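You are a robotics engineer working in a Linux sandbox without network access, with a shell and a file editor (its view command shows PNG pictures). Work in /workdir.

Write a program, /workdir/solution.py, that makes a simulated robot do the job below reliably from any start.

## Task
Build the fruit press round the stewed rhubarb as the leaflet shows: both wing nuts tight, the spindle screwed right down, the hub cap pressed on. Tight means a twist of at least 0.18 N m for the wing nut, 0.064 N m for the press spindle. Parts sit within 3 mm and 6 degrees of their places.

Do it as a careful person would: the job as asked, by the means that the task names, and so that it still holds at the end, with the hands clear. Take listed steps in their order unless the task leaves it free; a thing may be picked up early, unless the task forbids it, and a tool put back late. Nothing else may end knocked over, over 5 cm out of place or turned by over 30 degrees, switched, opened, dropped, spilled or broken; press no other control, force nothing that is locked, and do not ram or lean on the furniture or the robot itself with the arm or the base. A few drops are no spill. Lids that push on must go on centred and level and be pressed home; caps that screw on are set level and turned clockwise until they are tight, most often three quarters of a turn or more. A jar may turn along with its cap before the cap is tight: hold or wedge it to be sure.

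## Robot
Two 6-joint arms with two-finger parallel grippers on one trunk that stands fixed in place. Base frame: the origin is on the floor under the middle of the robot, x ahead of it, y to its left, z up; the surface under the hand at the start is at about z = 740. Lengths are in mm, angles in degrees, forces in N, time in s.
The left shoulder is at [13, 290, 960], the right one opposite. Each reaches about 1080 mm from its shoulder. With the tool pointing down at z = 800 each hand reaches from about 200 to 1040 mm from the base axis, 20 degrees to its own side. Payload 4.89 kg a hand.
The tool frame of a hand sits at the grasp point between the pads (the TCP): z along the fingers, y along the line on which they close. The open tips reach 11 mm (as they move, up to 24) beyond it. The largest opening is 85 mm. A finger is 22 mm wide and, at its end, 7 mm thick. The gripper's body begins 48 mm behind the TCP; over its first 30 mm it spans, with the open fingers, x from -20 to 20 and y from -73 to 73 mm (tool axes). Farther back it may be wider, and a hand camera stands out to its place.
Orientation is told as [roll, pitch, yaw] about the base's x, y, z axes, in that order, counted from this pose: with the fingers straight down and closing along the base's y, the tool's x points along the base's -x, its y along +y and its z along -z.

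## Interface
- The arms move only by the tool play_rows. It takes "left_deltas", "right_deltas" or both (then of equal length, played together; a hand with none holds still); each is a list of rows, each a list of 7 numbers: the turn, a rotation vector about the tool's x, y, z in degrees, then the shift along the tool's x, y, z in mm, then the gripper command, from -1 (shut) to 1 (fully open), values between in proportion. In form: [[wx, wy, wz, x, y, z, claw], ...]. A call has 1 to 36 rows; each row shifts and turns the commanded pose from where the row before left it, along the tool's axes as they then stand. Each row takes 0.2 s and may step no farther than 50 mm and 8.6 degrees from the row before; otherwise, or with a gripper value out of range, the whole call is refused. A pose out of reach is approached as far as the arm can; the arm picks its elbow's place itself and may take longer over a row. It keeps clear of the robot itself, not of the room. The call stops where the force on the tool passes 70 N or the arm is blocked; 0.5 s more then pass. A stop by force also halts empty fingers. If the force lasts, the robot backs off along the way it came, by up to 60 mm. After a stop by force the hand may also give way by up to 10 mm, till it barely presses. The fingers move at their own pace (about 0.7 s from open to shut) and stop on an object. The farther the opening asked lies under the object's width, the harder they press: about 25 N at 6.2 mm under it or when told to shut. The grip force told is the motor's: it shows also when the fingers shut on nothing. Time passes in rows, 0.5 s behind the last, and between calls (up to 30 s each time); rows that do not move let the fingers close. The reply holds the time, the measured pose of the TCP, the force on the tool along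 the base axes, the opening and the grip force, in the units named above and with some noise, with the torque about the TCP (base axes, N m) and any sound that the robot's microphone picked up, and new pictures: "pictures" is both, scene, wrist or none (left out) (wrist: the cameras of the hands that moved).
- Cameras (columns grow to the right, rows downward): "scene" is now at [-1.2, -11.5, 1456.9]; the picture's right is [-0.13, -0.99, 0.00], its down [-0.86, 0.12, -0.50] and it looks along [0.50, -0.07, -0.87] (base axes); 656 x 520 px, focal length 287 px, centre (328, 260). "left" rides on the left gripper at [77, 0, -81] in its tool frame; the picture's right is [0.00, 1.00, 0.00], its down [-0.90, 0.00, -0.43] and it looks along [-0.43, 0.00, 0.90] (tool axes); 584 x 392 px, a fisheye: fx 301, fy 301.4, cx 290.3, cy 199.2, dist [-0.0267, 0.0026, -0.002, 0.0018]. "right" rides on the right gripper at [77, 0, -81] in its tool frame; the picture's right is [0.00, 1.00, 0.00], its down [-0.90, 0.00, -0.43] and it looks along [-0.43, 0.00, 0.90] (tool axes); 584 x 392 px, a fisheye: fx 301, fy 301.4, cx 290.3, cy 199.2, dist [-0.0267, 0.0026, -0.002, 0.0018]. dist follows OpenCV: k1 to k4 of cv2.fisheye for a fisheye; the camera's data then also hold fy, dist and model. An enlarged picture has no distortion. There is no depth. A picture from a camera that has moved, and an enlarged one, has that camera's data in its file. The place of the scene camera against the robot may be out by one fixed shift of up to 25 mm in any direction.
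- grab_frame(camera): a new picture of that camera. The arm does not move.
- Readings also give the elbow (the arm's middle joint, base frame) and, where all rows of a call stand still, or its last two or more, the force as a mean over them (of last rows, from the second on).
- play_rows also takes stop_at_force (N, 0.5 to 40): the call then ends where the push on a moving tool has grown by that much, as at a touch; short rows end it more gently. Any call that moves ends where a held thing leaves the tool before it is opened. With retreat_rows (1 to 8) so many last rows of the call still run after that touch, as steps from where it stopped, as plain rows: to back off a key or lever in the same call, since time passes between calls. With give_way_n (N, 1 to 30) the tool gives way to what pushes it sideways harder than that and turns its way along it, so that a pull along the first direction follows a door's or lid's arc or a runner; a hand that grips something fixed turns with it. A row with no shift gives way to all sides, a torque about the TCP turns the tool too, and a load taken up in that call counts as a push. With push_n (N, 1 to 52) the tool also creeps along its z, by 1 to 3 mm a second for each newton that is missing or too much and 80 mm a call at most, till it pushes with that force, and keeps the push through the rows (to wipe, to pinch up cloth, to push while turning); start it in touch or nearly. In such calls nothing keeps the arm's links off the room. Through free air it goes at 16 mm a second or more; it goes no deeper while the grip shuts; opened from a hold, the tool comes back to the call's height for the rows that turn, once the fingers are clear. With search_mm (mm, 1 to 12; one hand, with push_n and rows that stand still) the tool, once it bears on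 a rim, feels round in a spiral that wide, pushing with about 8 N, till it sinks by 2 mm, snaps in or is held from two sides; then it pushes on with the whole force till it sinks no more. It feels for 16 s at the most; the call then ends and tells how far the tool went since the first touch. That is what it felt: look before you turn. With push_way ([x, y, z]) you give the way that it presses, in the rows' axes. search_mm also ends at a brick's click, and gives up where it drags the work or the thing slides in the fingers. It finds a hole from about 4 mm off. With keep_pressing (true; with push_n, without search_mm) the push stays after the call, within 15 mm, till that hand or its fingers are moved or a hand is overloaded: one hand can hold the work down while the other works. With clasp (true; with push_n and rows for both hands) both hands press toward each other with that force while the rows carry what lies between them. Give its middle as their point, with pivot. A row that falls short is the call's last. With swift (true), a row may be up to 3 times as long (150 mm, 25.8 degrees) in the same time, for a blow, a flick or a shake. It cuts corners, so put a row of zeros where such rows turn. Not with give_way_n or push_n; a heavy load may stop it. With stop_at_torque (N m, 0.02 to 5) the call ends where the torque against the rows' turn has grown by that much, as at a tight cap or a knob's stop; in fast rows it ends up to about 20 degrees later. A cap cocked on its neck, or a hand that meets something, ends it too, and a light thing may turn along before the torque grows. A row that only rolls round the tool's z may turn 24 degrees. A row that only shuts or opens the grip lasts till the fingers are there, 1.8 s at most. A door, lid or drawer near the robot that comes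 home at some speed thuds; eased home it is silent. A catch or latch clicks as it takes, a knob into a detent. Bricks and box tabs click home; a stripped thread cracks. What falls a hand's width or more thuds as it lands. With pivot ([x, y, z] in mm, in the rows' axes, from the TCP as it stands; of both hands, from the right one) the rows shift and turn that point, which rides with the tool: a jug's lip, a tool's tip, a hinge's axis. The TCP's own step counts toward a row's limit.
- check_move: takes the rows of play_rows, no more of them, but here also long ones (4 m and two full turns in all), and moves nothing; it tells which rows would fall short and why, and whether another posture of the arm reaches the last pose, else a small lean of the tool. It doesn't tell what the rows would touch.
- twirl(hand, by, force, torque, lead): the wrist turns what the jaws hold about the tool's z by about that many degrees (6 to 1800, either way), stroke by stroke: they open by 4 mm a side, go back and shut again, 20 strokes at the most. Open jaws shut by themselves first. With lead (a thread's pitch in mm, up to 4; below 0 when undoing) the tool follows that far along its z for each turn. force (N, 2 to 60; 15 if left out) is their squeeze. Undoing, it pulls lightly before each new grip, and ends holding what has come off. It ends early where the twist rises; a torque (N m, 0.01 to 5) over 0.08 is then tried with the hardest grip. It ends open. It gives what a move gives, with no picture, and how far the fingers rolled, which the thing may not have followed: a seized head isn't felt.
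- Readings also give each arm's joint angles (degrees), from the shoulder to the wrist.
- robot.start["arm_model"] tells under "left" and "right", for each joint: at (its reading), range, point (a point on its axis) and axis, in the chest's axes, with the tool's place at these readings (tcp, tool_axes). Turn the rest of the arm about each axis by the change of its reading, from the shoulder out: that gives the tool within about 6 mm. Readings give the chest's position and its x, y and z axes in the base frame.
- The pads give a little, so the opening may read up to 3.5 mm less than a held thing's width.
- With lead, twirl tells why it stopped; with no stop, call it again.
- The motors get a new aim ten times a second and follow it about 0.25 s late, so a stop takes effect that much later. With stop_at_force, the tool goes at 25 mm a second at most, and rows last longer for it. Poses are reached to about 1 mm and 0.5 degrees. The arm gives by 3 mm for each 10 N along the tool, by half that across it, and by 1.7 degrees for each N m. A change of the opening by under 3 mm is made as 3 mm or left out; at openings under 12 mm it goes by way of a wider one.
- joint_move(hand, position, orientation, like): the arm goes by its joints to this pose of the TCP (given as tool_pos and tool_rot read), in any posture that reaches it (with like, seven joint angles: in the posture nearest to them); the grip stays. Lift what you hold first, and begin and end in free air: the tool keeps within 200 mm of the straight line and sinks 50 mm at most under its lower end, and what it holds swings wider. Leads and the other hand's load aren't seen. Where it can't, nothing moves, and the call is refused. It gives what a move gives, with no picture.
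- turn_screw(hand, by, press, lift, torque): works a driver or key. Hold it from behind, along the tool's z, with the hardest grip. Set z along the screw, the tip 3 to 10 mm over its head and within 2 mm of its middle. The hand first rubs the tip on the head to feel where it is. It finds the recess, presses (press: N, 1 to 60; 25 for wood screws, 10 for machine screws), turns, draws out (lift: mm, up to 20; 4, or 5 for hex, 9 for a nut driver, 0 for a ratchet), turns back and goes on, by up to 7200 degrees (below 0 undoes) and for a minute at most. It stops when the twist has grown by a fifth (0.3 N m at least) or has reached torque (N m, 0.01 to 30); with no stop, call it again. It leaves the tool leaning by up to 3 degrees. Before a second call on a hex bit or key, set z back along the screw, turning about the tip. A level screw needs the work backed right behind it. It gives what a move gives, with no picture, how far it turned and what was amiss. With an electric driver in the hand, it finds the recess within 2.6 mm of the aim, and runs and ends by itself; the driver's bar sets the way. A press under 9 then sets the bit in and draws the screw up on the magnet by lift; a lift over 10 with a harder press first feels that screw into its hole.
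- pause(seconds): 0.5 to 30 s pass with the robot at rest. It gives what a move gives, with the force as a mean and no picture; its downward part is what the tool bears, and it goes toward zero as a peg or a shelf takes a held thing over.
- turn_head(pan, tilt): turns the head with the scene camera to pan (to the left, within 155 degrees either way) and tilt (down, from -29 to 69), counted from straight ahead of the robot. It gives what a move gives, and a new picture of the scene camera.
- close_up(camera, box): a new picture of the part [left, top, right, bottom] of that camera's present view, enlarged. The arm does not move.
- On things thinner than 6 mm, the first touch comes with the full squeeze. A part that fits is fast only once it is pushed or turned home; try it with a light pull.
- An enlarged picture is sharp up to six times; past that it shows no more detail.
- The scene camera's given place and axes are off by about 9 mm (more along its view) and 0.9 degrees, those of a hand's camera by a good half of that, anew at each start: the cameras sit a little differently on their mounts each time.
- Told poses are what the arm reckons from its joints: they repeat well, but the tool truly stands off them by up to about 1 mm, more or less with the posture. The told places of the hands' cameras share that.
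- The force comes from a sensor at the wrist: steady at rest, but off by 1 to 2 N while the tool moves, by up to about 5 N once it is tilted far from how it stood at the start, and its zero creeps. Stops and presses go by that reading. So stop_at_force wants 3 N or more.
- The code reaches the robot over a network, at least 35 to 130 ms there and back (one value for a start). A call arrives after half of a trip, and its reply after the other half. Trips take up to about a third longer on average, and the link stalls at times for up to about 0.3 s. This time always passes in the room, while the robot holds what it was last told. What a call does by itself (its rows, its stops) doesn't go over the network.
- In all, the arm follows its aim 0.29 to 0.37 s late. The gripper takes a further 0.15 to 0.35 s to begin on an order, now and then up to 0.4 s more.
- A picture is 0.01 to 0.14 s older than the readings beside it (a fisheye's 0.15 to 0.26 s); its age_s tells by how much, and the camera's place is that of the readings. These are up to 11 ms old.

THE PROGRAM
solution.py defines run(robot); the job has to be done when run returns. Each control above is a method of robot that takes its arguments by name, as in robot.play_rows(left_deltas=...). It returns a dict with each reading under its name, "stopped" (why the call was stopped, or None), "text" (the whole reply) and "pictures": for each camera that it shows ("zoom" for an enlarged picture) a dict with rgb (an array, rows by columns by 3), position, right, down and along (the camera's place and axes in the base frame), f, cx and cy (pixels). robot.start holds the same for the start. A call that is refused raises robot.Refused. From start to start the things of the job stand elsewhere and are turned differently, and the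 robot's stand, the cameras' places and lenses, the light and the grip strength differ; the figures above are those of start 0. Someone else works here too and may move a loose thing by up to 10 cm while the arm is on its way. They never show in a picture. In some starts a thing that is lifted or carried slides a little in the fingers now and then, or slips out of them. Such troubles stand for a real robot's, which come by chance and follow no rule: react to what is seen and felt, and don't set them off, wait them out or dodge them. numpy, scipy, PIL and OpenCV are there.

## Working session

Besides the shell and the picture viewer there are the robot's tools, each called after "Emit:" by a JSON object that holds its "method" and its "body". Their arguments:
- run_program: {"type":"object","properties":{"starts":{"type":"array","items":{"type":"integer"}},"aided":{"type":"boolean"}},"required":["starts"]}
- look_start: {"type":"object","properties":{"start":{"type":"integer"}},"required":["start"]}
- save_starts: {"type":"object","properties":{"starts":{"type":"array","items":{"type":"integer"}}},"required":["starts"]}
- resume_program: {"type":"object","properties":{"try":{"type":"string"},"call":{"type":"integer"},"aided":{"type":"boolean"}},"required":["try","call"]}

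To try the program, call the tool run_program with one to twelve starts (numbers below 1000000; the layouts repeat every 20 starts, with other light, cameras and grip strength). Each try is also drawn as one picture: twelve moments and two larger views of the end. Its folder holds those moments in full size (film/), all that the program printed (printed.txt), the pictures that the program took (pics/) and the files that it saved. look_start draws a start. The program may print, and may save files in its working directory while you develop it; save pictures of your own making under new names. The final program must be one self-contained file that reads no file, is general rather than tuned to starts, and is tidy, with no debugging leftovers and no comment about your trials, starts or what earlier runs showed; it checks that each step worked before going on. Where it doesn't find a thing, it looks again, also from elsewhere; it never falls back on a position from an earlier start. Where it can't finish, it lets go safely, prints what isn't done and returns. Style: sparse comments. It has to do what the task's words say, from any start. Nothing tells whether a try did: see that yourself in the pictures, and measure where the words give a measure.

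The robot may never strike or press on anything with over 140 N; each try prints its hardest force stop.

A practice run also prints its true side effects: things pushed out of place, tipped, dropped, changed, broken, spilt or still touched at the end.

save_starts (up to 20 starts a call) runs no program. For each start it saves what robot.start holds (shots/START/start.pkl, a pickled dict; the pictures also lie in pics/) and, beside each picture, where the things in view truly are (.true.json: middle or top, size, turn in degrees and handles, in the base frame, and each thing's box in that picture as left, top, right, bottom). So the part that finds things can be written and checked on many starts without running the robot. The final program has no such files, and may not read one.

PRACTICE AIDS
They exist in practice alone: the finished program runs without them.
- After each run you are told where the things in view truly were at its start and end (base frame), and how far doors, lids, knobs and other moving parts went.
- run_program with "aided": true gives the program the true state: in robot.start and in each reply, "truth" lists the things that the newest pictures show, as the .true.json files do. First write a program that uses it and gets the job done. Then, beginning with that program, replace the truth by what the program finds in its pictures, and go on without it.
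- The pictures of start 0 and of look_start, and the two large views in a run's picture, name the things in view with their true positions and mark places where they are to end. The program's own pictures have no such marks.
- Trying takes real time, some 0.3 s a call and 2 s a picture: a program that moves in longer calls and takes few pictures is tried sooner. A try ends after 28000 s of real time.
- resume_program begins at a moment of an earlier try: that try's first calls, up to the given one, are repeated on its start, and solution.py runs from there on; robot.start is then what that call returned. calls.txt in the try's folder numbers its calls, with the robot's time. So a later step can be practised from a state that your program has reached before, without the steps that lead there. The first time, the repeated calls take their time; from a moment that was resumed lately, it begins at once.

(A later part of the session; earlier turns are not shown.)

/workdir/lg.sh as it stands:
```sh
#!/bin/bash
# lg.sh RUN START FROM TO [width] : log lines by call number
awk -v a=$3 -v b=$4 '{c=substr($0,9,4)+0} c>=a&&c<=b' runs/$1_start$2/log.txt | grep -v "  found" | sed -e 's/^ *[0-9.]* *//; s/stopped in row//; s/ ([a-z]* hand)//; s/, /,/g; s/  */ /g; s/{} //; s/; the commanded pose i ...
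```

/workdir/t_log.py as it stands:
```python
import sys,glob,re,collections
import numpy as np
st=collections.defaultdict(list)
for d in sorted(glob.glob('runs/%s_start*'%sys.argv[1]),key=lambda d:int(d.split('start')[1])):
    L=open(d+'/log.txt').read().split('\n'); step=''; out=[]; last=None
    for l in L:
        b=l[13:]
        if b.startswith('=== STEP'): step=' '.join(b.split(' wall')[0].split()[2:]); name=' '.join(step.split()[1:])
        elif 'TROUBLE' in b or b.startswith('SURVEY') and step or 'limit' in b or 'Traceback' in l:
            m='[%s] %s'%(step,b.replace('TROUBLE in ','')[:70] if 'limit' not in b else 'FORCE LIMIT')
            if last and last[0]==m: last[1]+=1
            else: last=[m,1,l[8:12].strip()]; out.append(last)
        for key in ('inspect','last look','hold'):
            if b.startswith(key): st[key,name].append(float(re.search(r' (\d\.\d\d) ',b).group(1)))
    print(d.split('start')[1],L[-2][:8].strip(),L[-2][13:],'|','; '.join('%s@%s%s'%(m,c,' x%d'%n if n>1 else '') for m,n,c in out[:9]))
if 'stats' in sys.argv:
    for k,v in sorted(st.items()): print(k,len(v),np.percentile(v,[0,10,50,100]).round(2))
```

Emit:
{"method": "run_program", "body": {"starts": [82,84,87,88,90,94,96,97,81,85,92,99]}}

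```text
start 82: the program ran to its end; ended at 1850 s after 1085 calls; force stops 0; side effects: none; picture: runs/018_start82/film.png
truly, at the start (base frame, mm): juice pan middle [300.0, 209.0, 761.0], turned -173.0 degrees; press basket middle [480.0, 215.0, 786.0], turned -90.0 degrees; half-round board middle [305.0, 349.0, 764.0], turned 0.0 degrees; pressing block middle [227.0, 9.0, 759.0], turned 3.0 degrees; spacer collar middle [224.0, -323.0, 761.0], turned -37.0 degrees; thick washer middle [395.0, -180.0, 758.0], turned -90.0 degrees; half-round board middle [529.0, 346.0, 764.0], turned -93.0 degrees; pressing block middle [326.0, -281.0, 759.0], turned 178.0 degrees; spacer collar middle [240.0, -373.0, 761.0], turned -123.0 degrees; thick washer middle [395.0, -240.0, 758.0], turned -90.0 degrees; pressure pad middle [367.0, -451.0, 747.0], turned 0.0 degrees; cross beam middle [500.0, -10.0, 759.0], turned -90.0 degrees; hand wheel middle [485.0, -290.0, 759.0], turned -90.0 degrees; wing nut middle [279.0, -248.0, 757.0], turned -12.0 degrees; wing nut middle [292.0, -431.0, 748.0], turned 78.0 degrees; press spindle middle [490.0, -190.0, 797.0], turned -90.0 degrees
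truly, at the end (base frame, mm): juice pan middle [340.0, -10.0, 785.0], turned 150.0 degrees; press basket middle [341.0, -10.0, 814.0], turned -30.0 degrees; half-round board middle [363.0, -10.0, 837.0], turned -90.0 degrees; pressing block middle [339.0, 10.0, 863.0], turned -91.0 degrees; spacer collar middle [340.0, 91.0, 887.0], turned 38.0 degrees; thick washer middle [340.0, 90.0, 920.0], turned -60.0 degrees; half-round board middle [317.0, -10.0, 837.0], turned 90.0 degrees; pressing block middle [340.0, -29.0, 863.0], turned -90.0 degrees; spacer collar middle [340.0, -110.0, 887.0], turned -47.0 degrees; thick washer middle [341.0, -110.0, 920.0], turned -78.0 degrees; pressure pad middle [341.0, -9.0, 880.0], turned 75.0 degrees; cross beam middle [340.0, -11.0, 909.0], turned -90.0 degrees; hand wheel middle [340.0, -10.0, 964.0], turned -90.0 degrees; wing nut middle [340.0, 90.0, 933.0], turned 101.0 degrees; wing nut middle [327.0, -439.0, 748.0], turned 66.0 degrees; press spindle middle [340.0, -11.0, 936.0], turned 83.0 degrees
skipped wing nut the fingers missed the wing nut

start 84: the program ran to its end; ended at 1932 s after 1121 calls; force stops 0; side effects: none; picture: runs/018_start84/film.png
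truly, at the start (base frame, mm): juice pan middle [365.0, 165.0, 761.0], turned -90.0 degrees; press basket middle [530.0, 165.0, 786.0], turned -90.0 degrees; half-round board middle [335.0, 302.0, 764.0], turned -83.0 degrees; pressing block middle [439.0, -492.0, 750.0], turned 96.0 degrees; spacer collar middle [293.0, -493.0, 750.0], turned 3.0 degrees; thick washer middle [445.0, -230.0, 758.0], turned -90.0 degrees; half-round board middle [521.0, 323.0, 764.0], turned -2.0 degrees; pressing block middle [352.0, -243.0, 759.0], turned -48.0 degrees; spacer collar middle [353.0, -420.0, 761.0], turned 118.0 degrees; thick washer middle [445.0, -290.0, 758.0], turned -90.0 degrees; pressure pad middle [335.0, -357.0, 756.0], turned -90.0 degrees; cross beam middle [550.0, -60.0, 759.0], turned -90.0 degrees; hand wheel middle [535.0, -340.0, 759.0], turned -90.0 degrees; wing nut middle [474.0, -415.0, 757.0], turned 162.0 degrees; wing nut middle [516.0, -491.0, 748.0], turned -163.0 degrees; press spindle middle [534.0, -205.0, 764.0], turned -156.0 degrees
truly, at the end (base frame, mm): juice pan middle [391.0, -60.0, 785.0], turned -150.0 degrees; press basket middle [391.0, -61.0, 814.0], turned -30.0 degrees; half-round board middle [413.0, -60.0, 837.0], turned -89.0 degrees; pressing block middle [390.0, -78.0, 863.0], turned -76.0 degrees; spacer collar middle [390.0, -160.0, 887.0], turned -108.0 degrees; thick washer middle [389.0, 40.0, 920.0], turned -61.0 degrees; half-round board middle [367.0, -59.0, 837.0], turned 89.0 degrees; pressing block middle [388.0, -39.0, 863.0], turned -90.0 degrees; spacer collar middle [390.0, 41.0, 887.0], turned -167.0 degrees; thick washer middle [389.0, -159.0, 920.0], turned -75.0 degrees; pressure pad middle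 [389.0, -59.0, 880.0], turned -60.0 degrees; cross beam middle [389.0, -60.0, 909.0], turned -90.0 degrees; hand wheel middle [390.0, -60.0, 964.0], turned -30.0 degrees; wing nut middle [390.0, 40.0, 933.0], turned -127.0 degrees; wing nut middle [390.0, -160.0, 933.0], turned 32.0 degrees; press spindle middle [389.0, -60.0, 936.0], turned 6.0 degrees

start 87: the program ran to its end; ended at 1211 s after 763 calls; force stops 0; side effects: none; picture: runs/018_start87/film.png
truly, at the start (base frame, mm): juice pan middle [303.0, 216.0, 761.0], turned -172.0 degrees; press basket middle [480.0, 215.0, 786.0], turned -90.0 degrees; half-round board middle [382.0, 362.0, 764.0], turned -142.0 degrees; pressing block middle [319.0, -232.0, 759.0], turned 109.0 degrees; spacer collar middle [201.0, -138.0, 750.0], turned -90.0 degrees; thick washer middle [395.0, -180.0, 758.0], turned -90.0 degrees; half-round board middle [493.0, 335.0, 764.0], turned 118.0 degrees; pressing block middle [271.0, -419.0, 759.0], turned -90.0 degrees; spacer collar middle [357.0, -347.0, 761.0], turned 92.0 degrees; thick washer middle [395.0, -240.0, 758.0], turned -90.0 degrees; pressure pad middle [226.0, -256.0, 756.0], turned -155.0 degrees; cross beam middle [504.0, 17.0, 759.0], turned -111.0 degrees; hand wheel middle [514.0, -311.0, 759.0], turned -161.0 degrees; wing nut middle [409.0, -323.0, 757.0], turned -42.0 degrees; wing nut middle [341.0, -444.0, 748.0], turned -90.0 degrees; press spindle middle [482.0, -233.0, 764.0], turned -16.0 degrees
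truly, at the end (base frame, mm): juice pan middle [340.0, -10.0, 785.0], turned 150.0 degrees; press basket middle [340.0, -9.0, 814.0], turned -30.0 degrees; half-round board middle [364.0, -10.0, 837.0], turned -90.0 degrees; pressing block middle [340.0, 10.0, 863.0], turned 90.0 degrees; thick washer middle [340.0, 91.0, 920.0], turned -60.0 degrees; half-round board middle [317.0, -10.0, 837.0], turned 90.0 degrees; pressing block middle [340.0, -29.0, 863.0], turned 90.0 degrees; thick washer middle [339.0, -110.0, 920.0], turned -77.0 degrees; pressure pad middle [339.0, -9.0, 880.0], turned -95.0 degrees; cross beam middle [340.0, -10.0, 909.0], turned -90.0 degrees; hand wheel middle [514.0, -311.0, 759.0], turned -161.0 degrees; wing nut middle [340.0, 90.0, 933.0], turned -117.0 degrees; wing nut middle [406.0, -353.0, 757.0], turned -60.0 degrees; press spindle middle [483.0, -231.0, 764.0], turned 74.0 degrees; hub cap middle [427.0, -452.0, 747.0], turned 46.0 degrees
Stopped: the wing nut does not go down
Not fitted: wing nut, spindle, hand wheel, hub cap

start 88: the program ran to its end; ended at 1761 s after 1099 calls; force stops 0; side effects: none; picture: runs/018_start88/film.png
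truly, at the start (base frame, mm): juice pan middle [415.0, 215.0, 761.0], turned -90.0 degrees; press basket middle [563.0, 184.0, 786.0], turned -85.0 degrees; half-round board middle [408.0, 363.0, 764.0], turned -146.0 degrees; pressing block middle [458.0, -432.0, 757.0], turned 174.0 degrees; spacer collar middle [353.0, -178.0, 761.0], turned -48.0 degrees; thick washer middle [495.0, -180.0, 758.0], turned -90.0 degrees; half-round board middle [621.0, 337.0, 764.0], turned -22.0 degrees; pressing block middle [399.0, -311.0, 759.0], turned 82.0 degrees; spacer collar middle [320.0, -447.0, 750.0], turned -3.0 degrees; thick washer middle [495.0, -240.0, 758.0], turned -90.0 degrees; pressure pad middle [395.0, -413.0, 756.0], turned -18.0 degrees; cross beam middle [600.0, -10.0, 759.0], turned -90.0 degrees; hand wheel middle [585.0, -290.0, 759.0], turned -90.0 degrees; wing nut middle [486.0, -290.0, 757.0], turned 8.0 degrees; wing nut middle [550.0, -443.0, 748.0], turned -109.0 degrees; press spindle middle [590.0, -190.0, 797.0], turned -90.0 degrees
truly, at the end (base frame, mm): juice pan middle [441.0, -10.0, 785.0], turned -151.0 degrees; press basket middle [441.0, -11.0, 814.0], turned -50.0 degrees; half-round board middle [465.0, -10.0, 837.0], turned -89.0 degrees; pressing block middle [440.0, -30.0, 863.0], turned -91.0 degrees; spacer collar middle [440.0, 91.0, 887.0], turned 19.0 degrees; thick washer middle [440.0, 91.0, 920.0], turned -61.0 degrees; half-round board middle [418.0, -9.0, 837.0], turned 90.0 degrees; pressing block middle [439.0, 10.0, 863.0], turned 90.0 degrees; spacer collar middle [440.0, -110.0, 887.0], turned 156.0 degrees; thick washer middle [440.0, -109.0, 920.0], turned -70.0 degrees; pressure pad middle [439.0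, -9.0, 880.0], turned 42.0 degrees; cross beam middle [440.0, -10.0, 909.0], turned -90.0 degrees; hand wheel middle [441.0, -10.0, 964.0], turned -30.0 degrees; wing nut middle [440.0, 90.0, 933.0], turned 53.0 degrees; wing nut middle [440.0, -110.0, 933.0], turned -138.0 degrees; press spindle middle [440.0, -10.0, 936.0], turned 130.0 degrees

start 90: the program ran to its end; ended at 1739 s after 1053 calls; force stops 0; side effects: none; picture: runs/018_start90/film.png
truly, at the start (base frame, mm): juice pan middle [365.0, 215.0, 761.0], turned -90.0 degrees; press basket middle [530.0, 215.0, 786.0], turned -90.0 degrees; half-round board middle [344.0, 346.0, 764.0], turned -24.0 degrees; pressing block middle [346.0, -314.0, 759.0], turned 102.0 degrees; spacer collar middle [365.0, -445.0, 750.0], turned 2.0 degrees; thick washer middle [445.0, -180.0, 758.0], turned -90.0 degrees; half-round board middle [556.0, 359.0, 764.0], turned 20.0 degrees; pressing block middle [309.0, -396.0, 759.0], turned 167.0 degrees; spacer collar middle [320.0, -224.0, 761.0], turned -55.0 degrees; thick washer middle [445.0, -240.0, 758.0], turned -90.0 degrees; pressure pad middle [549.0, -393.0, 756.0], turned -47.0 degrees; cross beam middle [550.0, -10.0, 759.0], turned -90.0 degrees; hand wheel middle [535.0, -290.0, 759.0], turned -90.0 degrees; wing nut middle [445.0, -297.0, 757.0], turned -157.0 degrees; wing nut middle [417.0, -425.0, 748.0], turned 155.0 degrees; press spindle middle [492.0, -179.0, 764.0], turned 67.0 degrees
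truly, at the end (base frame, mm): juice pan middle [389.0, -9.0, 785.0], turned -28.0 degrees; press basket middle [390.0, -10.0, 814.0], turned -50.0 degrees; half-round board middle [413.0, -11.0, 837.0], turned -90.0 degrees; pressing block middle [390.0, 11.0, 863.0], turned 90.0 degrees; spacer collar middle [390.0, -110.0, 887.0], turned -165.0 degrees; thick washer middle [390.0, 91.0, 920.0], turned -60.0 degrees; half-round board middle [367.0, -10.0, 837.0], turned 90.0 degrees; pressing block middle [389.0, -29.0, 863.0], turned -90.0 degrees; spacer collar middle [390.0, 90.0, 887.0], turned -25.0 degrees; thick washer middle [390.0, -109.0, 920.0], turned -75.0 degrees; pressure pad middle [390.0, -9.0, 880.0], turned -2.0 degrees; cross beam middle [390.0, -9.0, 909.0], turned -90.0 degrees; hand wheel middle [390.0, -9.0, 964.0], turned -30.0 degrees; wing nut middle [390.0, 90.0, 933.0], turned -121.0 degrees; wing nut middle [429.0, -424.0, 748.0], turned 155.0 degrees; press spindle middle [390.0, -9.0, 936.0], turned -104.0 degrees
skipped wing nut stopped in row 1 (right hand): the held thing left the tool; the commanded pose is now the measured one

start 94: the program ran to its end; ended at 1843 s after 1122 calls; force stops 0; side effects: none; picture: runs/018_start94/film.png
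truly, at the start (base frame, mm): juice pan middle [365.0, 115.0, 761.0], turned -90.0 degrees; press basket middle [544.0, 125.0, 786.0], turned 20.0 degrees; half-round board middle [355.0, 249.0, 764.0], turned 0.0 degrees; pressing block middle [284.0, -276.0, 759.0], turned 104.0 degrees; spacer collar middle [299.0, -498.0, 761.0], turned 136.0 degrees; thick washer middle [445.0, -280.0, 758.0], turned -90.0 degrees; half-round board middle [485.0, 249.0, 764.0], turned 0.0 degrees; pressing block middle [386.0, -472.0, 759.0], turned 103.0 degrees; spacer collar middle [278.0, -413.0, 761.0], turned 154.0 degrees; thick washer middle [445.0, -340.0, 758.0], turned -90.0 degrees; pressure pad middle [335.0, -407.0, 756.0], turned -90.0 degrees; cross beam middle [550.0, -110.0, 759.0], turned -90.0 degrees; hand wheel middle [535.0, -390.0, 759.0], turned -90.0 degrees; wing nut middle [442.0, -414.0, 757.0], turned 59.0 degrees; wing nut middle [381.0, -533.0, 749.0], turned 18.0 degrees; press spindle middle [495.0, -307.0, 764.0], turned 161.0 degrees
truly, at the end (base frame, mm): juice pan middle [390.0, -110.0, 785.0], turned -151.0 degrees; press basket middle [389.0, -111.0, 814.0], turned 50.0 degrees; half-round board middle [413.0, -110.0, 837.0], turned -90.0 degrees; pressing block middle [389.0, -90.0, 863.0], turned 90.0 degrees; spacer collar middle [389.0, -210.0, 887.0], turned -165.0 degrees; thick washer middle [389.0, -10.0, 920.0], turned -76.0 degrees; half-round board middle [366.0, -109.0, 837.0], turned 90.0 degrees; pressing block middle [389.0, -129.0, 863.0], turned -90.0 degrees; spacer collar middle [390.0, -9.0, 887.0], turned -93.0 degrees; thick washer middle [389.0, -210.0, 920.0], turned -75.0 degrees; pressure pad middle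 [389.0, -110.0, 880.0], turned 14.0 degrees; cross beam middle [390.0, -109.0, 909.0], turned -90.0 degrees; hand wheel middle [390.0, -110.0, 964.0], turned -91.0 degrees; wing nut middle [390.0, -10.0, 933.0], turned -119.0 degrees; wing nut middle [389.0, -210.0, 933.0], turned 28.0 degrees; press spindle middle [390.0, -109.0, 936.0], turned 114.0 degrees

start 96: the program ran to its end; ended at 1841 s after 1082 calls; force stops 1, the hardest at 70 N; side effects: none; picture: runs/018_start96/film.png
truly, at the start (base frame, mm): juice pan middle [315.0, 165.0, 761.0], turned -90.0 degrees; press basket middle [480.0, 165.0, 786.0], turned -90.0 degrees; half-round board middle [295.0, 297.0, 764.0], turned -9.0 degrees; pressing block middle [224.0, -71.0, 759.0], turned 175.0 degrees; spacer collar middle [489.0, -490.0, 750.0], turned -3.0 degrees; thick washer middle [395.0, -230.0, 758.0], turned -90.0 degrees; half-round board middle [495.0, 288.0, 764.0], turned 75.0 degrees; pressing block middle [295.0, -290.0, 759.0], turned -90.0 degrees; spacer collar middle [326.0, -366.0, 761.0], turned 72.0 degrees; thick washer middle [395.0, -290.0, 758.0], turned -90.0 degrees; pressure pad middle [236.0, -454.0, 756.0], turned 37.0 degrees; cross beam middle [500.0, -60.0, 759.0], turned -90.0 degrees; hand wheel middle [485.0, -340.0, 759.0], turned -90.0 degrees; wing nut middle [400.0, -393.0, 757.0], turned 18.0 degrees; wing nut middle [369.0, -492.0, 748.0], turned -173.0 degrees; press spindle middle [452.0, -249.0, 764.0], turned 100.0 degrees
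truly, at the end (base frame, mm): juice pan middle [341.0, -60.0, 785.0], turned -150.0 degrees; press basket middle [341.0, -60.0, 814.0], turned -30.0 degrees; half-round board middle [364.0, -60.0, 837.0], turned -90.0 degrees; pressing block middle [340.0, -40.0, 863.0], turned 90.0 degrees; spacer collar middle [340.0, -160.0, 887.0], turned 65.0 degrees; thick washer middle [339.0, 40.0, 920.0], turned -60.0 degrees; half-round board middle [317.0, -60.0, 837.0], turned 90.0 degrees; pressing block middle [341.0, -79.0, 863.0], turned -90.0 degrees; spacer collar middle [340.0, 40.0, 887.0], turned 163.0 degrees; thick washer middle [340.0, -160.0, 920.0], turned -75.0 degrees; pressure pad middle [341.0, -60.0, 880.0], turned 127.0 degrees; cross beam middle [340.0, -60.0, 909.0], turned -90.0 degrees; hand wheel middle [340.0, -60.0, 964.0], turned -29.0 degrees; wing nut middle [340.0, 40.0, 933.0], turned -123.0 degrees; wing nut middle [215.0, -495.0, 751.0], turned -41.0 degrees; press spindle middle [340.0, -60.0, 936.0], turned 41.0 degrees
skipped wing nut there is no way to grip the wing nut

start 97: the program ran to its end; ended at 993 s after 609 calls; force stops 0; side effects: none; picture: runs/018_start97/film.png
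truly, at the start (base frame, mm): juice pan middle [465.0, 165.0, 761.0], turned -90.0 degrees; press basket middle [630.0, 165.0, 786.0], turned -90.0 degrees; half-round board middle [455.0, 299.0, 764.0], turned 0.0 degrees; pressing block middle [373.0, -236.0, 759.0], turned -29.0 degrees; spacer collar middle [465.0, -284.0, 761.0], turned -163.0 degrees; thick washer middle [545.0, -230.0, 758.0], turned -90.0 degrees; half-round board middle [599.0, 315.0, 764.0], turned 125.0 degrees; pressing block middle [562.0, -500.0, 750.0], turned -103.0 degrees; spacer collar middle [641.0, -380.0, 761.0], turned 98.0 degrees; thick washer middle [545.0, -290.0, 758.0], turned -90.0 degrees; pressure pad middle [381.0, -327.0, 756.0], turned 114.0 degrees; cross beam middle [650.0, -60.0, 759.0], turned -90.0 degrees; hand wheel middle [427.0, -495.0, 755.0], turned -89.0 degrees; wing nut middle [591.0, -316.0, 757.0], turned 87.0 degrees; wing nut middle [508.0, -339.0, 757.0], turned -76.0 degrees; press spindle middle [650.0, -278.0, 764.0], turned 26.0 degrees
truly, at the end (base frame, mm): juice pan middle [490.0, -61.0, 785.0], turned -29.0 degrees; press basket middle [489.0, -61.0, 814.0], turned -90.0 degrees; half-round board middle [514.0, -59.0, 837.0], turned -90.0 degrees; pressing block middle [490.0, -40.0, 863.0], turned -90.0 degrees; spacer collar middle [490.0, 40.0, 887.0], turned -146.0 degrees; thick washer middle [490.0, 41.0, 920.0], turned -59.0 degrees; half-round board middle [467.0, -60.0, 837.0], turned 90.0 degrees; pressing block middle [490.0, -80.0, 863.0], turned 90.0 degrees; spacer collar middle [490.0, -160.0, 887.0], turned 112.0 degrees; thick washer middle [490.0, -159.0, 920.0], turned -75.0 degrees; pressure pad middle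 [490.0, -60.0, 880.0], turned 145.0 degrees; cross beam middle [490.0, -60.0, 909.0], turned -90.0 degrees; hand wheel middle [427.0, -495.0, 755.0], turned -89.0 degrees; wing nut middle [490.0, 40.0, 939.0], turned -45.0 degrees; wing nut middle [507.0, -336.0, 757.0], turned -76.0 degrees; press spindle middle [649.0, -275.0, 764.0], turned 111.0 degrees
Stopped: stopped in row 5 (right hand): the held thing left the tool; the commanded pose is now the measured one
Not fitted: wing nut, wing nut, spindle, hand wheel, hub cap

start 81: the program ran to its end; ended at 2181 s after 1309 calls; force stops 0; side effects: none; picture: runs/018_start81/film.png
truly, at the start (base frame, mm): juice pan middle [415.0, 165.0, 761.0], turned -90.0 degrees; press basket middle [580.0, 165.0, 786.0], turned -90.0 degrees; half-round board middle [388.0, 301.0, 764.0], turned 137.0 degrees; pressing block middle [409.0, -294.0, 759.0], turned -103.0 degrees; spacer collar middle [541.0, -423.0, 761.0], turned 47.0 degrees; thick washer middle [495.0, -230.0, 758.0], turned -90.0 degrees; half-round board middle [603.0, 314.0, 764.0], turned -177.0 degrees; pressing block middle [369.0, -453.0, 759.0], turned 172.0 degrees; spacer collar middle [455.0, -425.0, 761.0], turned -94.0 degrees; thick washer middle [495.0, -290.0, 758.0], turned -90.0 degrees; pressure pad middle [411.0, -366.0, 756.0], turned -88.0 degrees; cross beam middle [600.0, -60.0, 759.0], turned -90.0 degrees; hand wheel middle [585.0, -340.0, 759.0], turned -90.0 degrees; wing nut middle [507.0, -366.0, 757.0], turned -44.0 degrees; wing nut middle [452.0, -485.0, 748.0], turned 21.0 degrees; press spindle middle [557.0, -263.0, 764.0], turned 94.0 degrees
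truly, at the end (base frame, mm): juice pan middle [441.0, -59.0, 785.0], turned -27.0 degrees; press basket middle [441.0, -60.0, 814.0], turned -130.0 degrees; half-round board middle [463.0, -60.0, 837.0], turned -90.0 degrees; pressing block middle [440.0, -40.0, 863.0], turned -90.0 degrees; spacer collar middle [439.0, -160.0, 887.0], turned 50.0 degrees; thick washer middle [440.0, 41.0, 920.0], turned -60.0 degrees; half-round board middle [417.0, -60.0, 837.0], turned 90.0 degrees; pressing block middle [439.0, -80.0, 863.0], turned -90.0 degrees; spacer collar middle [440.0, 40.0, 887.0], turned -38.0 degrees; thick washer middle [439.0, -160.0, 920.0], turned -57.0 degrees; pressure pad middle [441.0, -59.0, 880.0], turned -88.0 degrees; cross beam middle [440.0, -61.0, 909.0], turned -90.0 degrees; hand wheel middle [440.0, -60.0, 964.0], turned -30.0 degrees; wing nut middle [440.0, 40.0, 933.0], turned 56.0 degrees; wing nut middle [443.0, -395.0, 760.0], turned 29.0 degrees; press spindle middle [440.0, -61.0, 936.0], turned 104.0 degrees
skipped wing nut there is no way to grip the wing nut
skipped wing nut the wing nut does not go down

start 85: the program ran to its end; ended at 951 s after 579 calls; force stops 0; side effects: none; picture: runs/018_start85/film.png
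truly, at the start (base frame, mm): juice pan middle [426.0, 161.0, 761.0], turned 100.0 degrees; press basket middle [580.0, 165.0, 786.0], turned -90.0 degrees; half-round board middle [493.0, 312.0, 764.0], turned 93.0 degrees; pressing block middle [347.0, -233.0, 759.0], turned 135.0 degrees; spacer collar middle [403.0, -497.0, 750.0], turned 170.0 degrees; thick washer middle [495.0, -230.0, 758.0], turned -90.0 degrees; half-round board middle [592.0, 318.0, 764.0], turned -72.0 degrees; pressing block middle [358.0, -441.0, 759.0], turned 4.0 degrees; spacer collar middle [575.0, -450.0, 761.0], turned 157.0 degrees; thick washer middle [495.0, -290.0, 758.0], turned -90.0 degrees; pressure pad middle [378.0, -329.0, 756.0], turned 94.0 degrees; cross beam middle [616.0, -44.0, 759.0], turned 106.0 degrees; hand wheel middle [585.0, -340.0, 759.0], turned -90.0 degrees; wing nut middle [456.0, -346.0, 757.0], turned 146.0 degrees; wing nut middle [478.0, -443.0, 757.0], turned -155.0 degrees; press spindle middle [553.0, -224.0, 764.0], turned 68.0 degrees
truly, at the end (base frame, mm): juice pan middle [440.0, -59.0, 785.0], turned 31.0 degrees; press basket middle [441.0, -59.0, 814.0], turned -30.0 degrees; half-round board middle [463.0, -58.0, 837.0], turned -89.0 degrees; pressing block middle [440.0, -38.0, 863.0], turned 90.0 degrees; spacer collar middle [440.0, -159.0, 887.0], turned 142.0 degrees; thick washer middle [439.0, 41.0, 920.0], turned -54.0 degrees; half-round board middle [417.0, -59.0, 837.0], turned 90.0 degrees; pressing block middle [439.0, -77.0, 863.0], turned 90.0 degrees; spacer collar middle [439.0, 40.0, 887.0], turned -141.0 degrees; thick washer middle [440.0, -159.0, 920.0], turned -75.0 degrees; pressure pad middle [441.0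, -58.0, 880.0], turned -176.0 degrees; cross beam middle [440.0, -59.0, 909.0], turned 90.0 degrees; hand wheel middle [585.0, -340.0, 759.0], turned -90.0 degrees; wing nut middle [439.0, 40.0, 939.0], turned -18.0 degrees; wing nut middle [476.0, -444.0, 757.0], turned -155.0 degrees; press spindle middle [551.0, -223.0, 764.0], turned 157.0 degrees
Stopped: stopped in row 5 (right hand): the held thing left the tool; the commanded pose is now the measured one
Not fitted: wing nut, wing nut, spindle, hand wheel, hub cap

start 92: the program ran to its end; ended at 2346 s after 1360 calls; force stops 0; side effects: none; picture: runs/018_start92/film.png
truly, at the start (base frame, mm): juice pan middle [315.0, 115.0, 761.0], turned -90.0 degrees; press basket middle [472.0, 129.0, 786.0], turned -12.0 degrees; half-round board middle [313.0, 257.0, 764.0], turned -171.0 degrees; pressing block middle [370.0, -554.0, 755.0], turned -36.0 degrees; spacer collar middle [298.0, -463.0, 761.0], turned -118.0 degrees; thick washer middle [395.0, -280.0, 758.0], turned -90.0 degrees; half-round board middle [454.0, 261.0, 764.0], turned 35.0 degrees; pressing block middle [241.0, -546.0, 750.0], turned 83.0 degrees; spacer collar middle [519.0, -548.0, 752.0], turned -94.0 degrees; thick washer middle [395.0, -340.0, 758.0], turned -90.0 degrees; pressure pad middle [285.0, -407.0, 756.0], turned -90.0 degrees; cross beam middle [500.0, -110.0, 759.0], turned -90.0 degrees; hand wheel middle [485.0, -390.0, 759.0], turned -90.0 degrees; wing nut middle [375.0, -398.0, 757.0], turned 56.0 degrees; wing nut middle [356.0, -474.0, 757.0], turned -13.0 degrees; press spindle middle [490.0, -290.0, 797.0], turned -90.0 degrees
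truly, at the end (base frame, mm): juice pan middle [342.0, -110.0, 785.0], turned -152.0 degrees; press basket middle [342.0, -111.0, 814.0], turned -70.0 degrees; half-round board middle [364.0, -110.0, 837.0], turned -90.0 degrees; pressing block middle [341.0, -90.0, 863.0], turned 90.0 degrees; spacer collar middle [341.0, -10.0, 887.0], turned 46.0 degrees; thick washer middle [340.0, -10.0, 920.0], turned -60.0 degrees; half-round board middle [317.0, -110.0, 837.0], turned 90.0 degrees; pressing block middle [341.0, -130.0, 863.0], turned -90.0 degrees; spacer collar middle [340.0, -209.0, 887.0], turned -49.0 degrees; thick washer middle [340.0, -210.0, 920.0], turned -75.0 degrees; pressure pad middle [341.0, -109.0, 880.0], turned -135.0 degrees; cross beam middle [340.0, -109.0, 909.0], turned -90.0 degrees; hand wheel middle [340.0, -109.0, 964.0], turned -30.0 degrees; wing nut middle [341.0, -10.0, 933.0], turned -120.0 degrees; wing nut middle [341.0, -210.0, 933.0], turned 28.0 degrees; press spindle middle [340.0, -109.0, 936.0], turned -56.0 degrees
Stopped: the hub cap does not go down
Not fitted: hub cap

start 99: the program ran to its end; ended at 815 s after 511 calls; force stops 0; side effects: none; picture: runs/018_start99/film.png
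truly, at the start (base frame, mm): juice pan middle [365.0, 165.0, 761.0], turned -90.0 degrees; press basket middle [530.0, 165.0, 786.0], turned -90.0 degrees; half-round board middle [355.0, 299.0, 764.0], turned 0.0 degrees; pressing block middle [339.0, -272.0, 759.0], turned -178.0 degrees; spacer collar middle [371.0, -457.0, 761.0], turned 59.0 degrees; thick washer middle [445.0, -230.0, 758.0], turned -90.0 degrees; half-round board middle [556.0, 279.0, 764.0], turned 145.0 degrees; pressing block middle [297.0, -489.0, 750.0], turned 75.0 degrees; spacer collar middle [495.0, -425.0, 761.0], turned 3.0 degrees; thick washer middle [445.0, -290.0, 758.0], turned -90.0 degrees; pressure pad middle [289.0, -390.0, 756.0], turned -179.0 degrees; cross beam middle [550.0, -60.0, 759.0], turned -90.0 degrees; hand wheel middle [523.0, -338.0, 759.0], turned 165.0 degrees; wing nut middle [431.0, -382.0, 757.0], turned -153.0 degrees; wing nut middle [452.0, -485.0, 748.0], turned 32.0 degrees; press spindle middle [566.0, -212.0, 764.0], turned 68.0 degrees
truly, at the end (base frame, mm): juice pan middle [389.0, -60.0, 785.0], turned -28.0 degrees; press basket middle [389.0, -59.0, 814.0], turned -50.0 degrees; half-round board middle [414.0, -58.0, 837.0], turned -90.0 degrees; pressing block middle [388.0, -31.0, 863.0], turned -92.0 degrees; spacer collar middle [390.0, -159.0, 887.0], turned 105.0 degrees; thick washer middle [389.0, 41.0, 920.0], turned -60.0 degrees; half-round board middle [367.0, -57.0, 837.0], turned 90.0 degrees; pressing block middle [389.0, -71.0, 863.0], turned -91.0 degrees; spacer collar middle [389.0, 41.0, 887.0], turned 64.0 degrees; thick washer middle [390.0, -159.0, 920.0], turned -75.0 degrees; pressure pad middle [388.0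, -51.0, 880.0], turned -74.0 degrees; cross beam middle [389.0, -59.0, 909.0], turned -90.0 degrees; hand wheel middle [523.0, -338.0, 759.0], turned 165.0 degrees; wing nut middle [389.0, 41.0, 939.0], turned -35.0 degrees; wing nut middle [452.0, -485.0, 748.0], turned 32.0 degrees; press spindle middle [566.0, -212.0, 764.0], turned 68.0 degrees
Stopped: stopped in row 5 (right hand): the held thing left the tool; the commanded pose is now the measured one
Not fitted: wing nut, wing nut, spindle, hand wheel, hub cap
```

```bash
cd /workdir; python3 t_log.py 018 | cut -c1-900
```

```text
81 2181.3 END done 17 wall 3708 cpu 354 | [0 juice pan] put : stopped in row 5 (left hand): the held thing left the tool; the @92; [0 juice pan] SURVEY@99; [12 wing nut] pick : stopped in row 1 (right hand): the held thing left the tool; th@512 x2; [12 wing nut] SURVEY@729; [12 wing nut] fit_part : there is no way to grip the wing nut@881; [13 wing nut] lower : the wing nut does not go down@1068; [13 wing nut] fit_part : the wing nut does not go down@1078; [16 hub cap] pick : the hub cap has moved@1227; [16 hub cap] SURVEY@1233
82 1849.8 END done 17 wall 3095 cpu 284 | [9 cross beam] put : stopped in row 4 (right hand): the held thing left the tool; the@390; [13 wing nut] pick : the fingers missed the wing nut@717; [13 wing nut] pick : stopped in row 1 (right hand): the held thing left the tool; th@740; [13 wing nut] pick : the fingers missed the wing nut@758 x10; [13 wing nut] fit_part : the fingers missed the wing nut@931
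84 1932.3 END done 17 wall 3822 cpu 220 | [7 spacer collar] SURVEY@319; [16 hub cap] put : the hub cap keeps shifting in the fingers@1064
85 951.0 END done 12 wall 1625 cpu 152 | [6 pressure pad] pick : the pressure pad has moved@298; [6 pressure pad] SURVEY@304; [12 wing nut] start_thread : the wing nut did not catch its thread@573; [12 wing nut] recover : stopped in row 5 (right hand): the held thing left the tool;@574
87 1211.0 END done 13 wall 2256 cpu 149 | [11 washer] pick : stopped in row 4 (right hand): the held thing left the tool; th@462; [12 wing nut] pick : stopped in row 1 (right hand): the held thing left the tool; th@510 x2; [13 wing nut] lower : the wing nut does not go down@750 x2
88 1761.4 END done 17 wall 3607 cpu 212 | [13 wing nut] pick : stopped in row 1 (right hand): the held thing left the tool; th@792; [13 wing nut] inspect : stopped in row 2 (right hand): the held thing left the tool;@794
90 1738.6 END done 17 wall 3178 cpu 258 | [12 wing nut] pick : stopped in row 1 (right hand): the held thing left the tool; th@470 x2; [13 wing nut] pick : the fingers missed the wing nut@687 x3; [13 wing nut] pick : stopped in row 3 (right hand): the held thing left the tool; th@755; [13 wing nut] check_hold : the wing nut slipped out@759; [13 wing nut] SURVEY@766; [13 wing nut] pick : the fingers missed the wing nut@806 x4; [13 wing nut] pick : stopped in row 1 (right hand): the held thing left the tool; th@871; [13 wing nut] fit_part : stopped in row 1 (right hand): the held thing left the tool@871
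92 2345.6 END done 16 wall 4956 cpu 237 | [16 hub cap] lower : the hub cap does not go down@968 x12; [16 hub cap] fit_part : the hub cap does not go down@1358
94 1843.2 END done 17 wall 3568 cpu 262 | [12 wing nut] SURVEY@500; [12 wing nut] pick : the fingers missed the wing nut@540; [12 wing nut] SURVEY@546; [12 wing nut] pick : the fingers missed the wing nut@586
96 1840.8 END done 17 wall 3239 cpu 323 | [13 wing nut] pick : the wing nut has moved@667; [13 wing nut] SURVEY@673; [13 wing nut] pick : stopped in row 1 (right hand): the held thing left the tool; th@712; [13 wing nut] FORCE LIMIT@727 x2; [13 wing nut] fit_part : there is no way to grip the wing nut@862
97 993.4 END done 12 wall 1728 cpu 170 | [8 spacer collar] pick : the spacer collar has moved@342; [8 spacer collar] SURVEY@348; [12 wing nut] put : stopped in row 27 (right hand): the held thing left the tool; th@543; [12 wing nut] check_hold : the wing nut slipped out@547; [12 wing nut] start_thread : the wing nut did not catch its thread@603; [12 wing nut] recover : stopped in row 5 (right hand): the held thing left the tool;@604
99 815.2 END done 12 wall 1341 cpu 116 | [12 wing nut] start_thread : the wing nut did not catch its thread@505; [12 wing nut] recover : stopped in row 5 (right hand): the held thing left the tool;@506
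```

```bash
cd /workdir && ./lg.sh 018 85 562 579 210; echo; ./lg.sh 018 99 498 507 210; echo; ./lg.sh 018 97 597 605 210; echo GOOD; n=$(grep -n "start_thread" runs/018_start94/log.txt | head -1 | cut -d: -f1); sed -n "$((n-2)),$((n+5))p" runs/018_start94/log.txt | cut -c10-220
```

```text
562 . r 1 [418.8,-397.8,779.7] [0.3,0.1,-19.5] F [-1.2,0.5,3.0] T [-0.04,-0.1,0.01] gap 42.1 31.1 
563 . r 5 [418.5,-397.6,804.0] [0.3,0.1,-19.5] F [-0.5,0.6,-1.2] T [-0.11,-0.1,-0.02] gap 42.1 31.2 
564 hold 0.64 shift [-0.2 0.2 -0.3] turn [ 0.3 -0.6 -0. ] gap 42.1
564 - put right
566 . r 32 [440.2,40.5,1000.0] [0.2,0.8,169.6] F [-0.5,0.7,-1.1] T [-0.11,-0.1,-0.01] gap 42.1 32.0 
567 . r 5 [440.4,40.5,980.0] [0.3,0.8,169.6] F [-0.5,0.7,-0.4] T [-0.11,-0.09,0.01] gap 42.1 32.1 
568 hold 0.73 shift [ 0.2 -0.2 0.1] turn [ 0.3 -0.8 -0.2] gap 42.1
568 - lower right
569 . r 3 [440.7,40.6,971.4] [1.0,1.4,169.6] F [-0.7,0.4,-0.8] T [-0.08,-0.13,-0.01] gap 42.1 31.2 
570 . r 3 [438.7,41.6,965.8] [1.0,1.4,169.6] F [-0.7,0.3,-0.5] T [-0.04,-0.12,0.0] gap 42.1 31.6 
571 . r 3 {force: 6} [439.1,40.4,960.6] [1.1,1.4,169.6] F [-1.9,-2.7,-0.3] T [-0.1,-0.16,-0.03] gap 41.6 30.8 STOP 3: the force on the tool changed by as much as was asked; the commanded pose now lies on the ro
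571 - start_thread right
572 . r 36 {push_n: 5,torque: 0.15} [439.2,39.5,959.5] [1.1,1.3,-125.1] F [0.4,-2.6,4.0] T [-0.21,-0.22,0.02] gap 41.6 30.3 
573 . r 4 [439.2,39.6,959.5] [1.3,1.2,-125.2] F [3.2,-1.9,-4.7] T [-0.11,-0.08,-0.01] gap 41.6 30.5 
573 TROUBLE in start_thread : the wing nut did not catch its thread
573 - recover right
574 . r 5 [438.5,40.7,987.2] [1.1,1.6,-125.2] F [-1.1,0.4,-0.9] T [-0.06,-0.18,-0.02] gap 10.8 1.5 STOP 5: the held thing left the tool
574 TROUBLE in recover : 5: the held thing left the tool
574 - set_down right
575 . r 36 {force: 4} [438.8,41.0,965.7] [1.1,1.6,-125.2] F [-0.7,0.8,-1.0] T [-0.09,-0.13,0.01] gap 0.0 23.1 STOP 8: the force on the tool changed by as much as was asked; the commanded pose now lies on the ro
576 . r 1 [438.2,40.9,969.4] [1.2,1.7,-125.2] F [-1.9,0.2,5.5] T [-0.1,-0.15,-0.01] gap 48.1 0.4 
577 . r 5 [437.1,40.2,1002.2] [1.1,1.6,-125.2] F [-0.9,0.2,-1.1] T [-0.02,-0.15,-0.02] gap 49.7 0.0 
579 . r 27 [379.4,-699.7,1100.4] [0.2,-0.1,-44.9] F [-0.4,0.3,-0.4] T [-0.03,-0.07,0.0] gap 49.7 0.0 
579 END done 12 wall 1625 cpu 152

498 . r 3 [389.9,40.4,998.3] [0.2,-0.5,169.6] F [1.0,-0.2,-0.3] T [0.04,0.15,0.02] gap 41.9 29.3 
499 . r 5 [389.8,40.1,978.4] [-0.2,-0.1,169.6] F [0.8,-0.2,-0.3] T [0.05,0.12,0.01] gap 41.9 29.0 
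500 hold 0.97 shift [-0.4 -0.3 -0.2] turn [0. 0.2 0. ] gap 41.9
500 - lower right
501 . r 3 [389.6,40.9,971.7] [0.3,-0.7,169.8] F [1.0,-0.5,-0.3] T [0.09,0.14,0.01] gap 41.9 29.5 
502 . r 3 [389.6,40.9,965.5] [-0.2,-0.2,169.8] F [0.9,0.0,0.0] T [0.01,0.14,0.02] gap 41.9 29.3 
503 . r 3 {force: 6} [389.6,40.1,961.0] [-0.2,-0.2,169.8] F [0.8,-1.5,0.4] T [0.15,0.15,0.0] gap 41.9 29.3 STOP 3: the force on the tool changed by as much as was asked; the commanded pose now lies on the rows 
503 - start_thread right
504 . r 36 {push_n: 5,torque: 0.15} [390.0,39.7,959.8] [0.3,-0.5,-125.2] F [-0.7,-3.4,5.1] T [0.04,0.13,0.04] gap 41.9 29.6 
505 . r 4 [390.0,39.7,959.8] [0.3,-0.5,-125.2] F [0.6,-2.9,-4.6] T [0.04,0.07,0.0] gap 41.9 28.7 
505 TROUBLE in start_thread : the wing nut did not catch its thread
505 - recover right
506 . r 5 [389.7,40.9,987.1] [0.0,-0.2,-125.1] F [0.8,-0.4,-0.6] T [0.07,0.11,0.01] gap 30.7 0.0 STOP 5: the held thing left the tool
506 TROUBLE in recover : 5: the held thing left the tool
506 - set_down right
507 . r 36 {force: 4} [389.9,40.7,964.1] [-0.1,-0.2,-125.1] F [0.5,-0.5,1.2] T [0.11,0.06,0.02] gap 0.0 20.0 STOP 8: the force on the tool changed by as much as was asked; the commanded pose now lies on the row

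597 . r 5 [490.0,40.4,977.9] [0.3,-0.2,160.0] F [0.7,0.5,-0.3] T [-0.07,0.08,0.0] gap 42.2 27.3 
598 hold 0.96 shift [ 0.3 -0. 0.3] turn [-0.2 0.7 0.2] gap 42.2
598 - lower right
599 . r 3 [489.2,40.5,972.5] [-0.1,-0.8,160.0] F [0.0,0.7,-0.7] T [-0.1,-0.02,0.01] gap 42.2 27.4 
600 . r 3 [490.0,39.6,964.9] [-0.1,-0.8,160.0] F [0.4,0.9,-0.7] T [-0.12,0.05,0.0] gap 42.2 26.7 
601 . r 3 {force: 6} [489.7,40.4,960.5] [-0.2,-0.9,160.0] F [-0.2,0.3,0.5] T [-0.01,-0.02,-0.03] gap 42.2 27.4 STOP 3: the force on the tool changed by as much as was asked; the commanded pose now lies on the r
601 - start_thread right
602 . r 36 {push_n: 5,torque: 0.15} [489.5,40.7,959.2] [0.1,-0.7,-135.0] F [1.0,3.6,4.3] T [-0.02,0.09,0.01] gap 42.2 27.4 
603 . r 4 [489.5,40.6,959.2] [0.1,-0.6,-135.2] F [2.0,4.8,-4.3] T [-0.01,0.01,0.01] gap 42.2 27.4 
603 TROUBLE in start_thread : the wing nut did not catch its thread
603 - recover right
604 . r 5 [489.8,39.8,986.2] [0.0,-1.0,-135.2] F [0.4,0.9,-0.1] T [-0.09,0.06,-0.02] gap 28.9 1.5 STOP 5: the held thing left the tool
604 TROUBLE in recover : 5: the held thing left the tool
604 - set_down right
605 . r 36 {force: 4} [489.8,40.0,964.9] [-0.1,-0.9,-135.2] F [0.4,0.6,-0.3] T [-0.08,0.05,-0.01] gap 0.0 22.2 STOP 7: the force on the tool changed by as much as was asked; the commanded pose now lies on the r
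GOOD
611      . r 3 {} [389.9, -9.2, 965.8] [0.9, 0.7, 168.9] F [0.2, 0.0, -0.3] T [-0.01, 0.04, 0.01] gap 41.4 33.5  
612      . r 3 {'stop_at_force': 6} [389.9, -9.6, 960.4] [1.0, 0.6, 168.9] F [-0.3, 0.0, 1.0] T [-0.08, -0.03, 0.0] gap 42.2 33.8 STOP stopped in row 3 (right hand): the force on the tool changed by as much as w
612 - start_thread right
613      . r 36 {'push_n': 5, 'stop_at_torque': 0.15} [389.8, -10.1, 959.2] [0.8, 0.3, -125.9] F [-0.9, -3.2, 3.5] T [-0.1, 0.1, 0.03] gap 42.2 33.3  
614      . r 4 {} [389.8, -10.1, 959.2] [0.8, 0.3, -125.9] F [0.5, -2.5, -7.1] T [-0.05, 0.07, 0.01] gap 42.2 33.9  
615      . r 3 {} [389.8, -10.1, 959.2] [0.8, 0.3, -125.9] F [-0.7, -3.5, 0.5] T [-0.12, 0.13, 0.02] gap 42.2 33.4  
616      . r 1 {} [389.8, -10.1, 959.2] [0.8, 0.4, -125.9] F [0.6, 0.1, 0.1] T [-0.02, 0.11, 0.01] gap 49.2 0.2  
617      . r 5 {} [390.0, -9.2, 994.2] [0.8, 0.4, -125.9] F [0.4, 0.1, -0.6] T [-0.03, 0.07, -0.02] gap 49.2 0.0  
```

```bash
cd /workdir && ./lg.sh 018 90 460 500 170 | cut -c1-175
```

```text
460 inspect wing nut 0.94 [ 447.3 -308.2 757.6] tilt 90.1 yaw -156.1 moved 1.5 6.2 miss 392.3 -182.9 90.1
460 - pick right
460 plan right pinch [ 0. 0. 17.] facing 1 lean 0 depth 2 aside 0 wing nut [ 440.4 -292.7 771.5] tilt 180.0 yaw 113.9
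462 . r 35 [440.1,-291.6,835.6] [0.1,0.3,-66.2] F [-0.8,0.5,-0.5] T [-0.07,-0.12,0.02] gap 48.8 0.1 
463 . r 6 [440.1,-291.5,795.3] [0.1,0.3,-66.1] F [-0.4,1.0,0.3] T [-0.13,-0.05,0.02] gap 48.8 0.0 
464 last look 0.97 [ 447.1 -307.6 757.3] tilt 90.1 yaw -156.8 moved 0.7 0.6
465 . r 3 [441.2,-291.6,793.1] [-0.1,-0.2,-66.7] F [0.0,0.4,0.6] T [-0.05,0.02,0.03] gap 48.8 0.0 
466 . r 7 {force: 3.5} [440.2,-292.0,770.4] [-0.1,-0.2,-66.7] F [-0.5,0.7,0.2] T [-0.11,-0.07,0.03] gap 48.8 0.2 STOP 7: the force on the tool changed by as much as was a
467 . r 3 [440.1,-292.0,771.5] [0.2,0.2,-66.7] F [-0.7,1.1,0.7] T [-0.17,-0.08,0.02] gap 48.8 0.0 
468 . r 1 [440.1,-292.0,771.6] [0.2,0.2,-66.7] F [-0.6,0.8,0.7] T [-0.13,-0.06,0.02] gap 44.9 0.0 
469 . r 1 [440.0,-292.0,771.9] [0.0,0.2,-66.8] F [-0.7,0.4,0.6] T [-0.06,-0.09,0.01] gap 41.2 40.5 
470 . r 1 [439.9,-292.0,772.0] [0.0,0.2,-66.8] F [-1.5,0.3,1.4] T [-0.05,-0.14,0.01] gap 41.2 41.7 STOP 1: the held thing left the tool
470 TROUBLE in pick : 1: the held thing left the tool
470 - recover right
471 . r 1 [439.9,-292.0,772.0] [0.0,0.2,-66.8] F [-0.5,0.5,0.8] T [-0.06,-0.08,0.01] gap 48.8 0.0 
473 . r 10 [443.1,-332.5,838.6] [0.0,25.5,-89.9] F [-0.2,0.0,1.2] T [-0.1,0.04,0.01] gap 84.9 0.1 
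476 . r 11 [433.8,-281.7,843.7] [-0.1,-9.5,-60.0] F [-0.2,0.3,-0.7] T [-0.05,-0.05,-0.01] gap 84.9 0.0 
477 inspect wing nut 0.96 [ 447.1 -307.4 757.4] tilt 89.9 yaw -155.7 moved 0.2 1.3 miss 391.5 -183.0 89.9
477 - pick right
477 plan right pinch [ 0. 0. 17.] facing 1 lean 0 depth 2 aside 0 wing nut [ 440.1 -291.9 771.3] tilt 180.0 yaw 114.3
479 . r 7 [440.3,-292.2,835.9] [0.0,0.1,-65.6] F [-0.6,1.7,0.6] T [-0.23,-0.07,0.02] gap 48.8 0.1 
480 . r 6 [439.8,-292.3,796.3] [0.0,0.1,-65.6] F [-0.6,0.7,0.6] T [-0.1,-0.07,0.02] gap 48.8 0.1 
481 last look 0.97 [ 447.3 -307.6 757.3] tilt 89.9 yaw -155.9 moved 0.3 0.1
482 . r 3 [441.3,-291.6,792.4] [0.0,0.1,-66.1] F [-0.3,1.5,-0.6] T [-0.21,-0.05,0.04] gap 48.8 0.1 
483 . r 7 {force: 3.5} [439.8,-292.4,770.3] [0.0,0.1,-66.1] F [0.0,1.2,1.1] T [-0.17,-0.01,0.02] gap 48.8 0.2 STOP 7: the force on the tool changed by as much as was aske
484 . r 3 [439.8,-292.3,771.5] [0.0,0.1,-66.1] F [0.2,1.2,0.4] T [-0.18,0.02,0.02] gap 48.8 0.1 
485 . r 1 [439.8,-292.2,771.4] [-0.3,-0.3,-65.6] F [0.1,1.3,0.1] T [-0.19,0.01,0.02] gap 44.9 0.2 
486 . r 1 [439.9,-292.1,772.0] [-0.1,-0.3,-65.6] F [0.2,0.5,-0.3] T [-0.07,0.03,0.01] gap 48.8 0.5 STOP 1: the held thing left the tool
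486 TROUBLE in pick : 1: the held thing left the tool
486 - recover right
488 . r 10 [443.4,-332.2,839.2] [0.1,25.4,-89.8] F [0.0,0.1,0.8] T [-0.07,0.05,0.03] gap 85.1 0.0 
491 . r 11 [433.1,-282.0,844.4] [0.0,-9.5,-60.0] F [-1.1,0.8,-0.7] T [-0.11,-0.16,0.03] gap 85.1 0.0 
492 inspect wing nut 0.87 [ 439.2 -294.2 757.2] tilt 88.0 yaw -177.6 moved 15.6 21.2 miss 377.0 -182.9 88.0
492 - pick right
492 plan right pinch [ 0. 0. 17.] facing 1 lean 0 depth 2 aside 0 wing nut [ 438.3 -277.3 771.5] tilt 180.0 yaw 92.4
494 . r 8 [438.6,-277.2,836.7] [0.0,0.2,-87.7] F [-0.9,0.5,0.0] T [-0.08,-0.14,0.02] gap 49.2 0.1 
495 . r 6 [438.7,-277.2,796.4] [0.0,0.2,-87.7] F [-0.3,0.8,0.1] T [-0.11,-0.05,0.03] gap 49.2 0.1 
496 last look 0.96 [ 439.2 -294.4 757.3] tilt 88.1 yaw -177.9 moved 0.2 0.3
497 . r 3 [437.6,-277.0,793.6] [-0.1,-0.3,-87.7] F [0.0,1.3,0.1] T [-0.17,0.01,0.02] gap 49.2 0.1 
498 . r 7 {force: 3.5} [438.3,-277.7,770.3] [0.0,0.1,-88.2] F [-0.4,0.7,0.4] T [-0.06,-0.02,0.03] gap 49.2 0.1 STOP 7: the force on the tool changed by as much as was ask
499 . r 3 [438.4,-277.7,772.1] [0.0,0.2,-88.2] F [-0.5,1.0,0.2] T [-0.15,-0.06,0.03] gap 49.2 0.1 
500 . r 1 [438.4,-277.7,772.1] [0.0,0.2,-88.2] F [-0.4,0.6,0.3] T [-0.09,-0.04,0.03] gap 44.4 0.1 
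```

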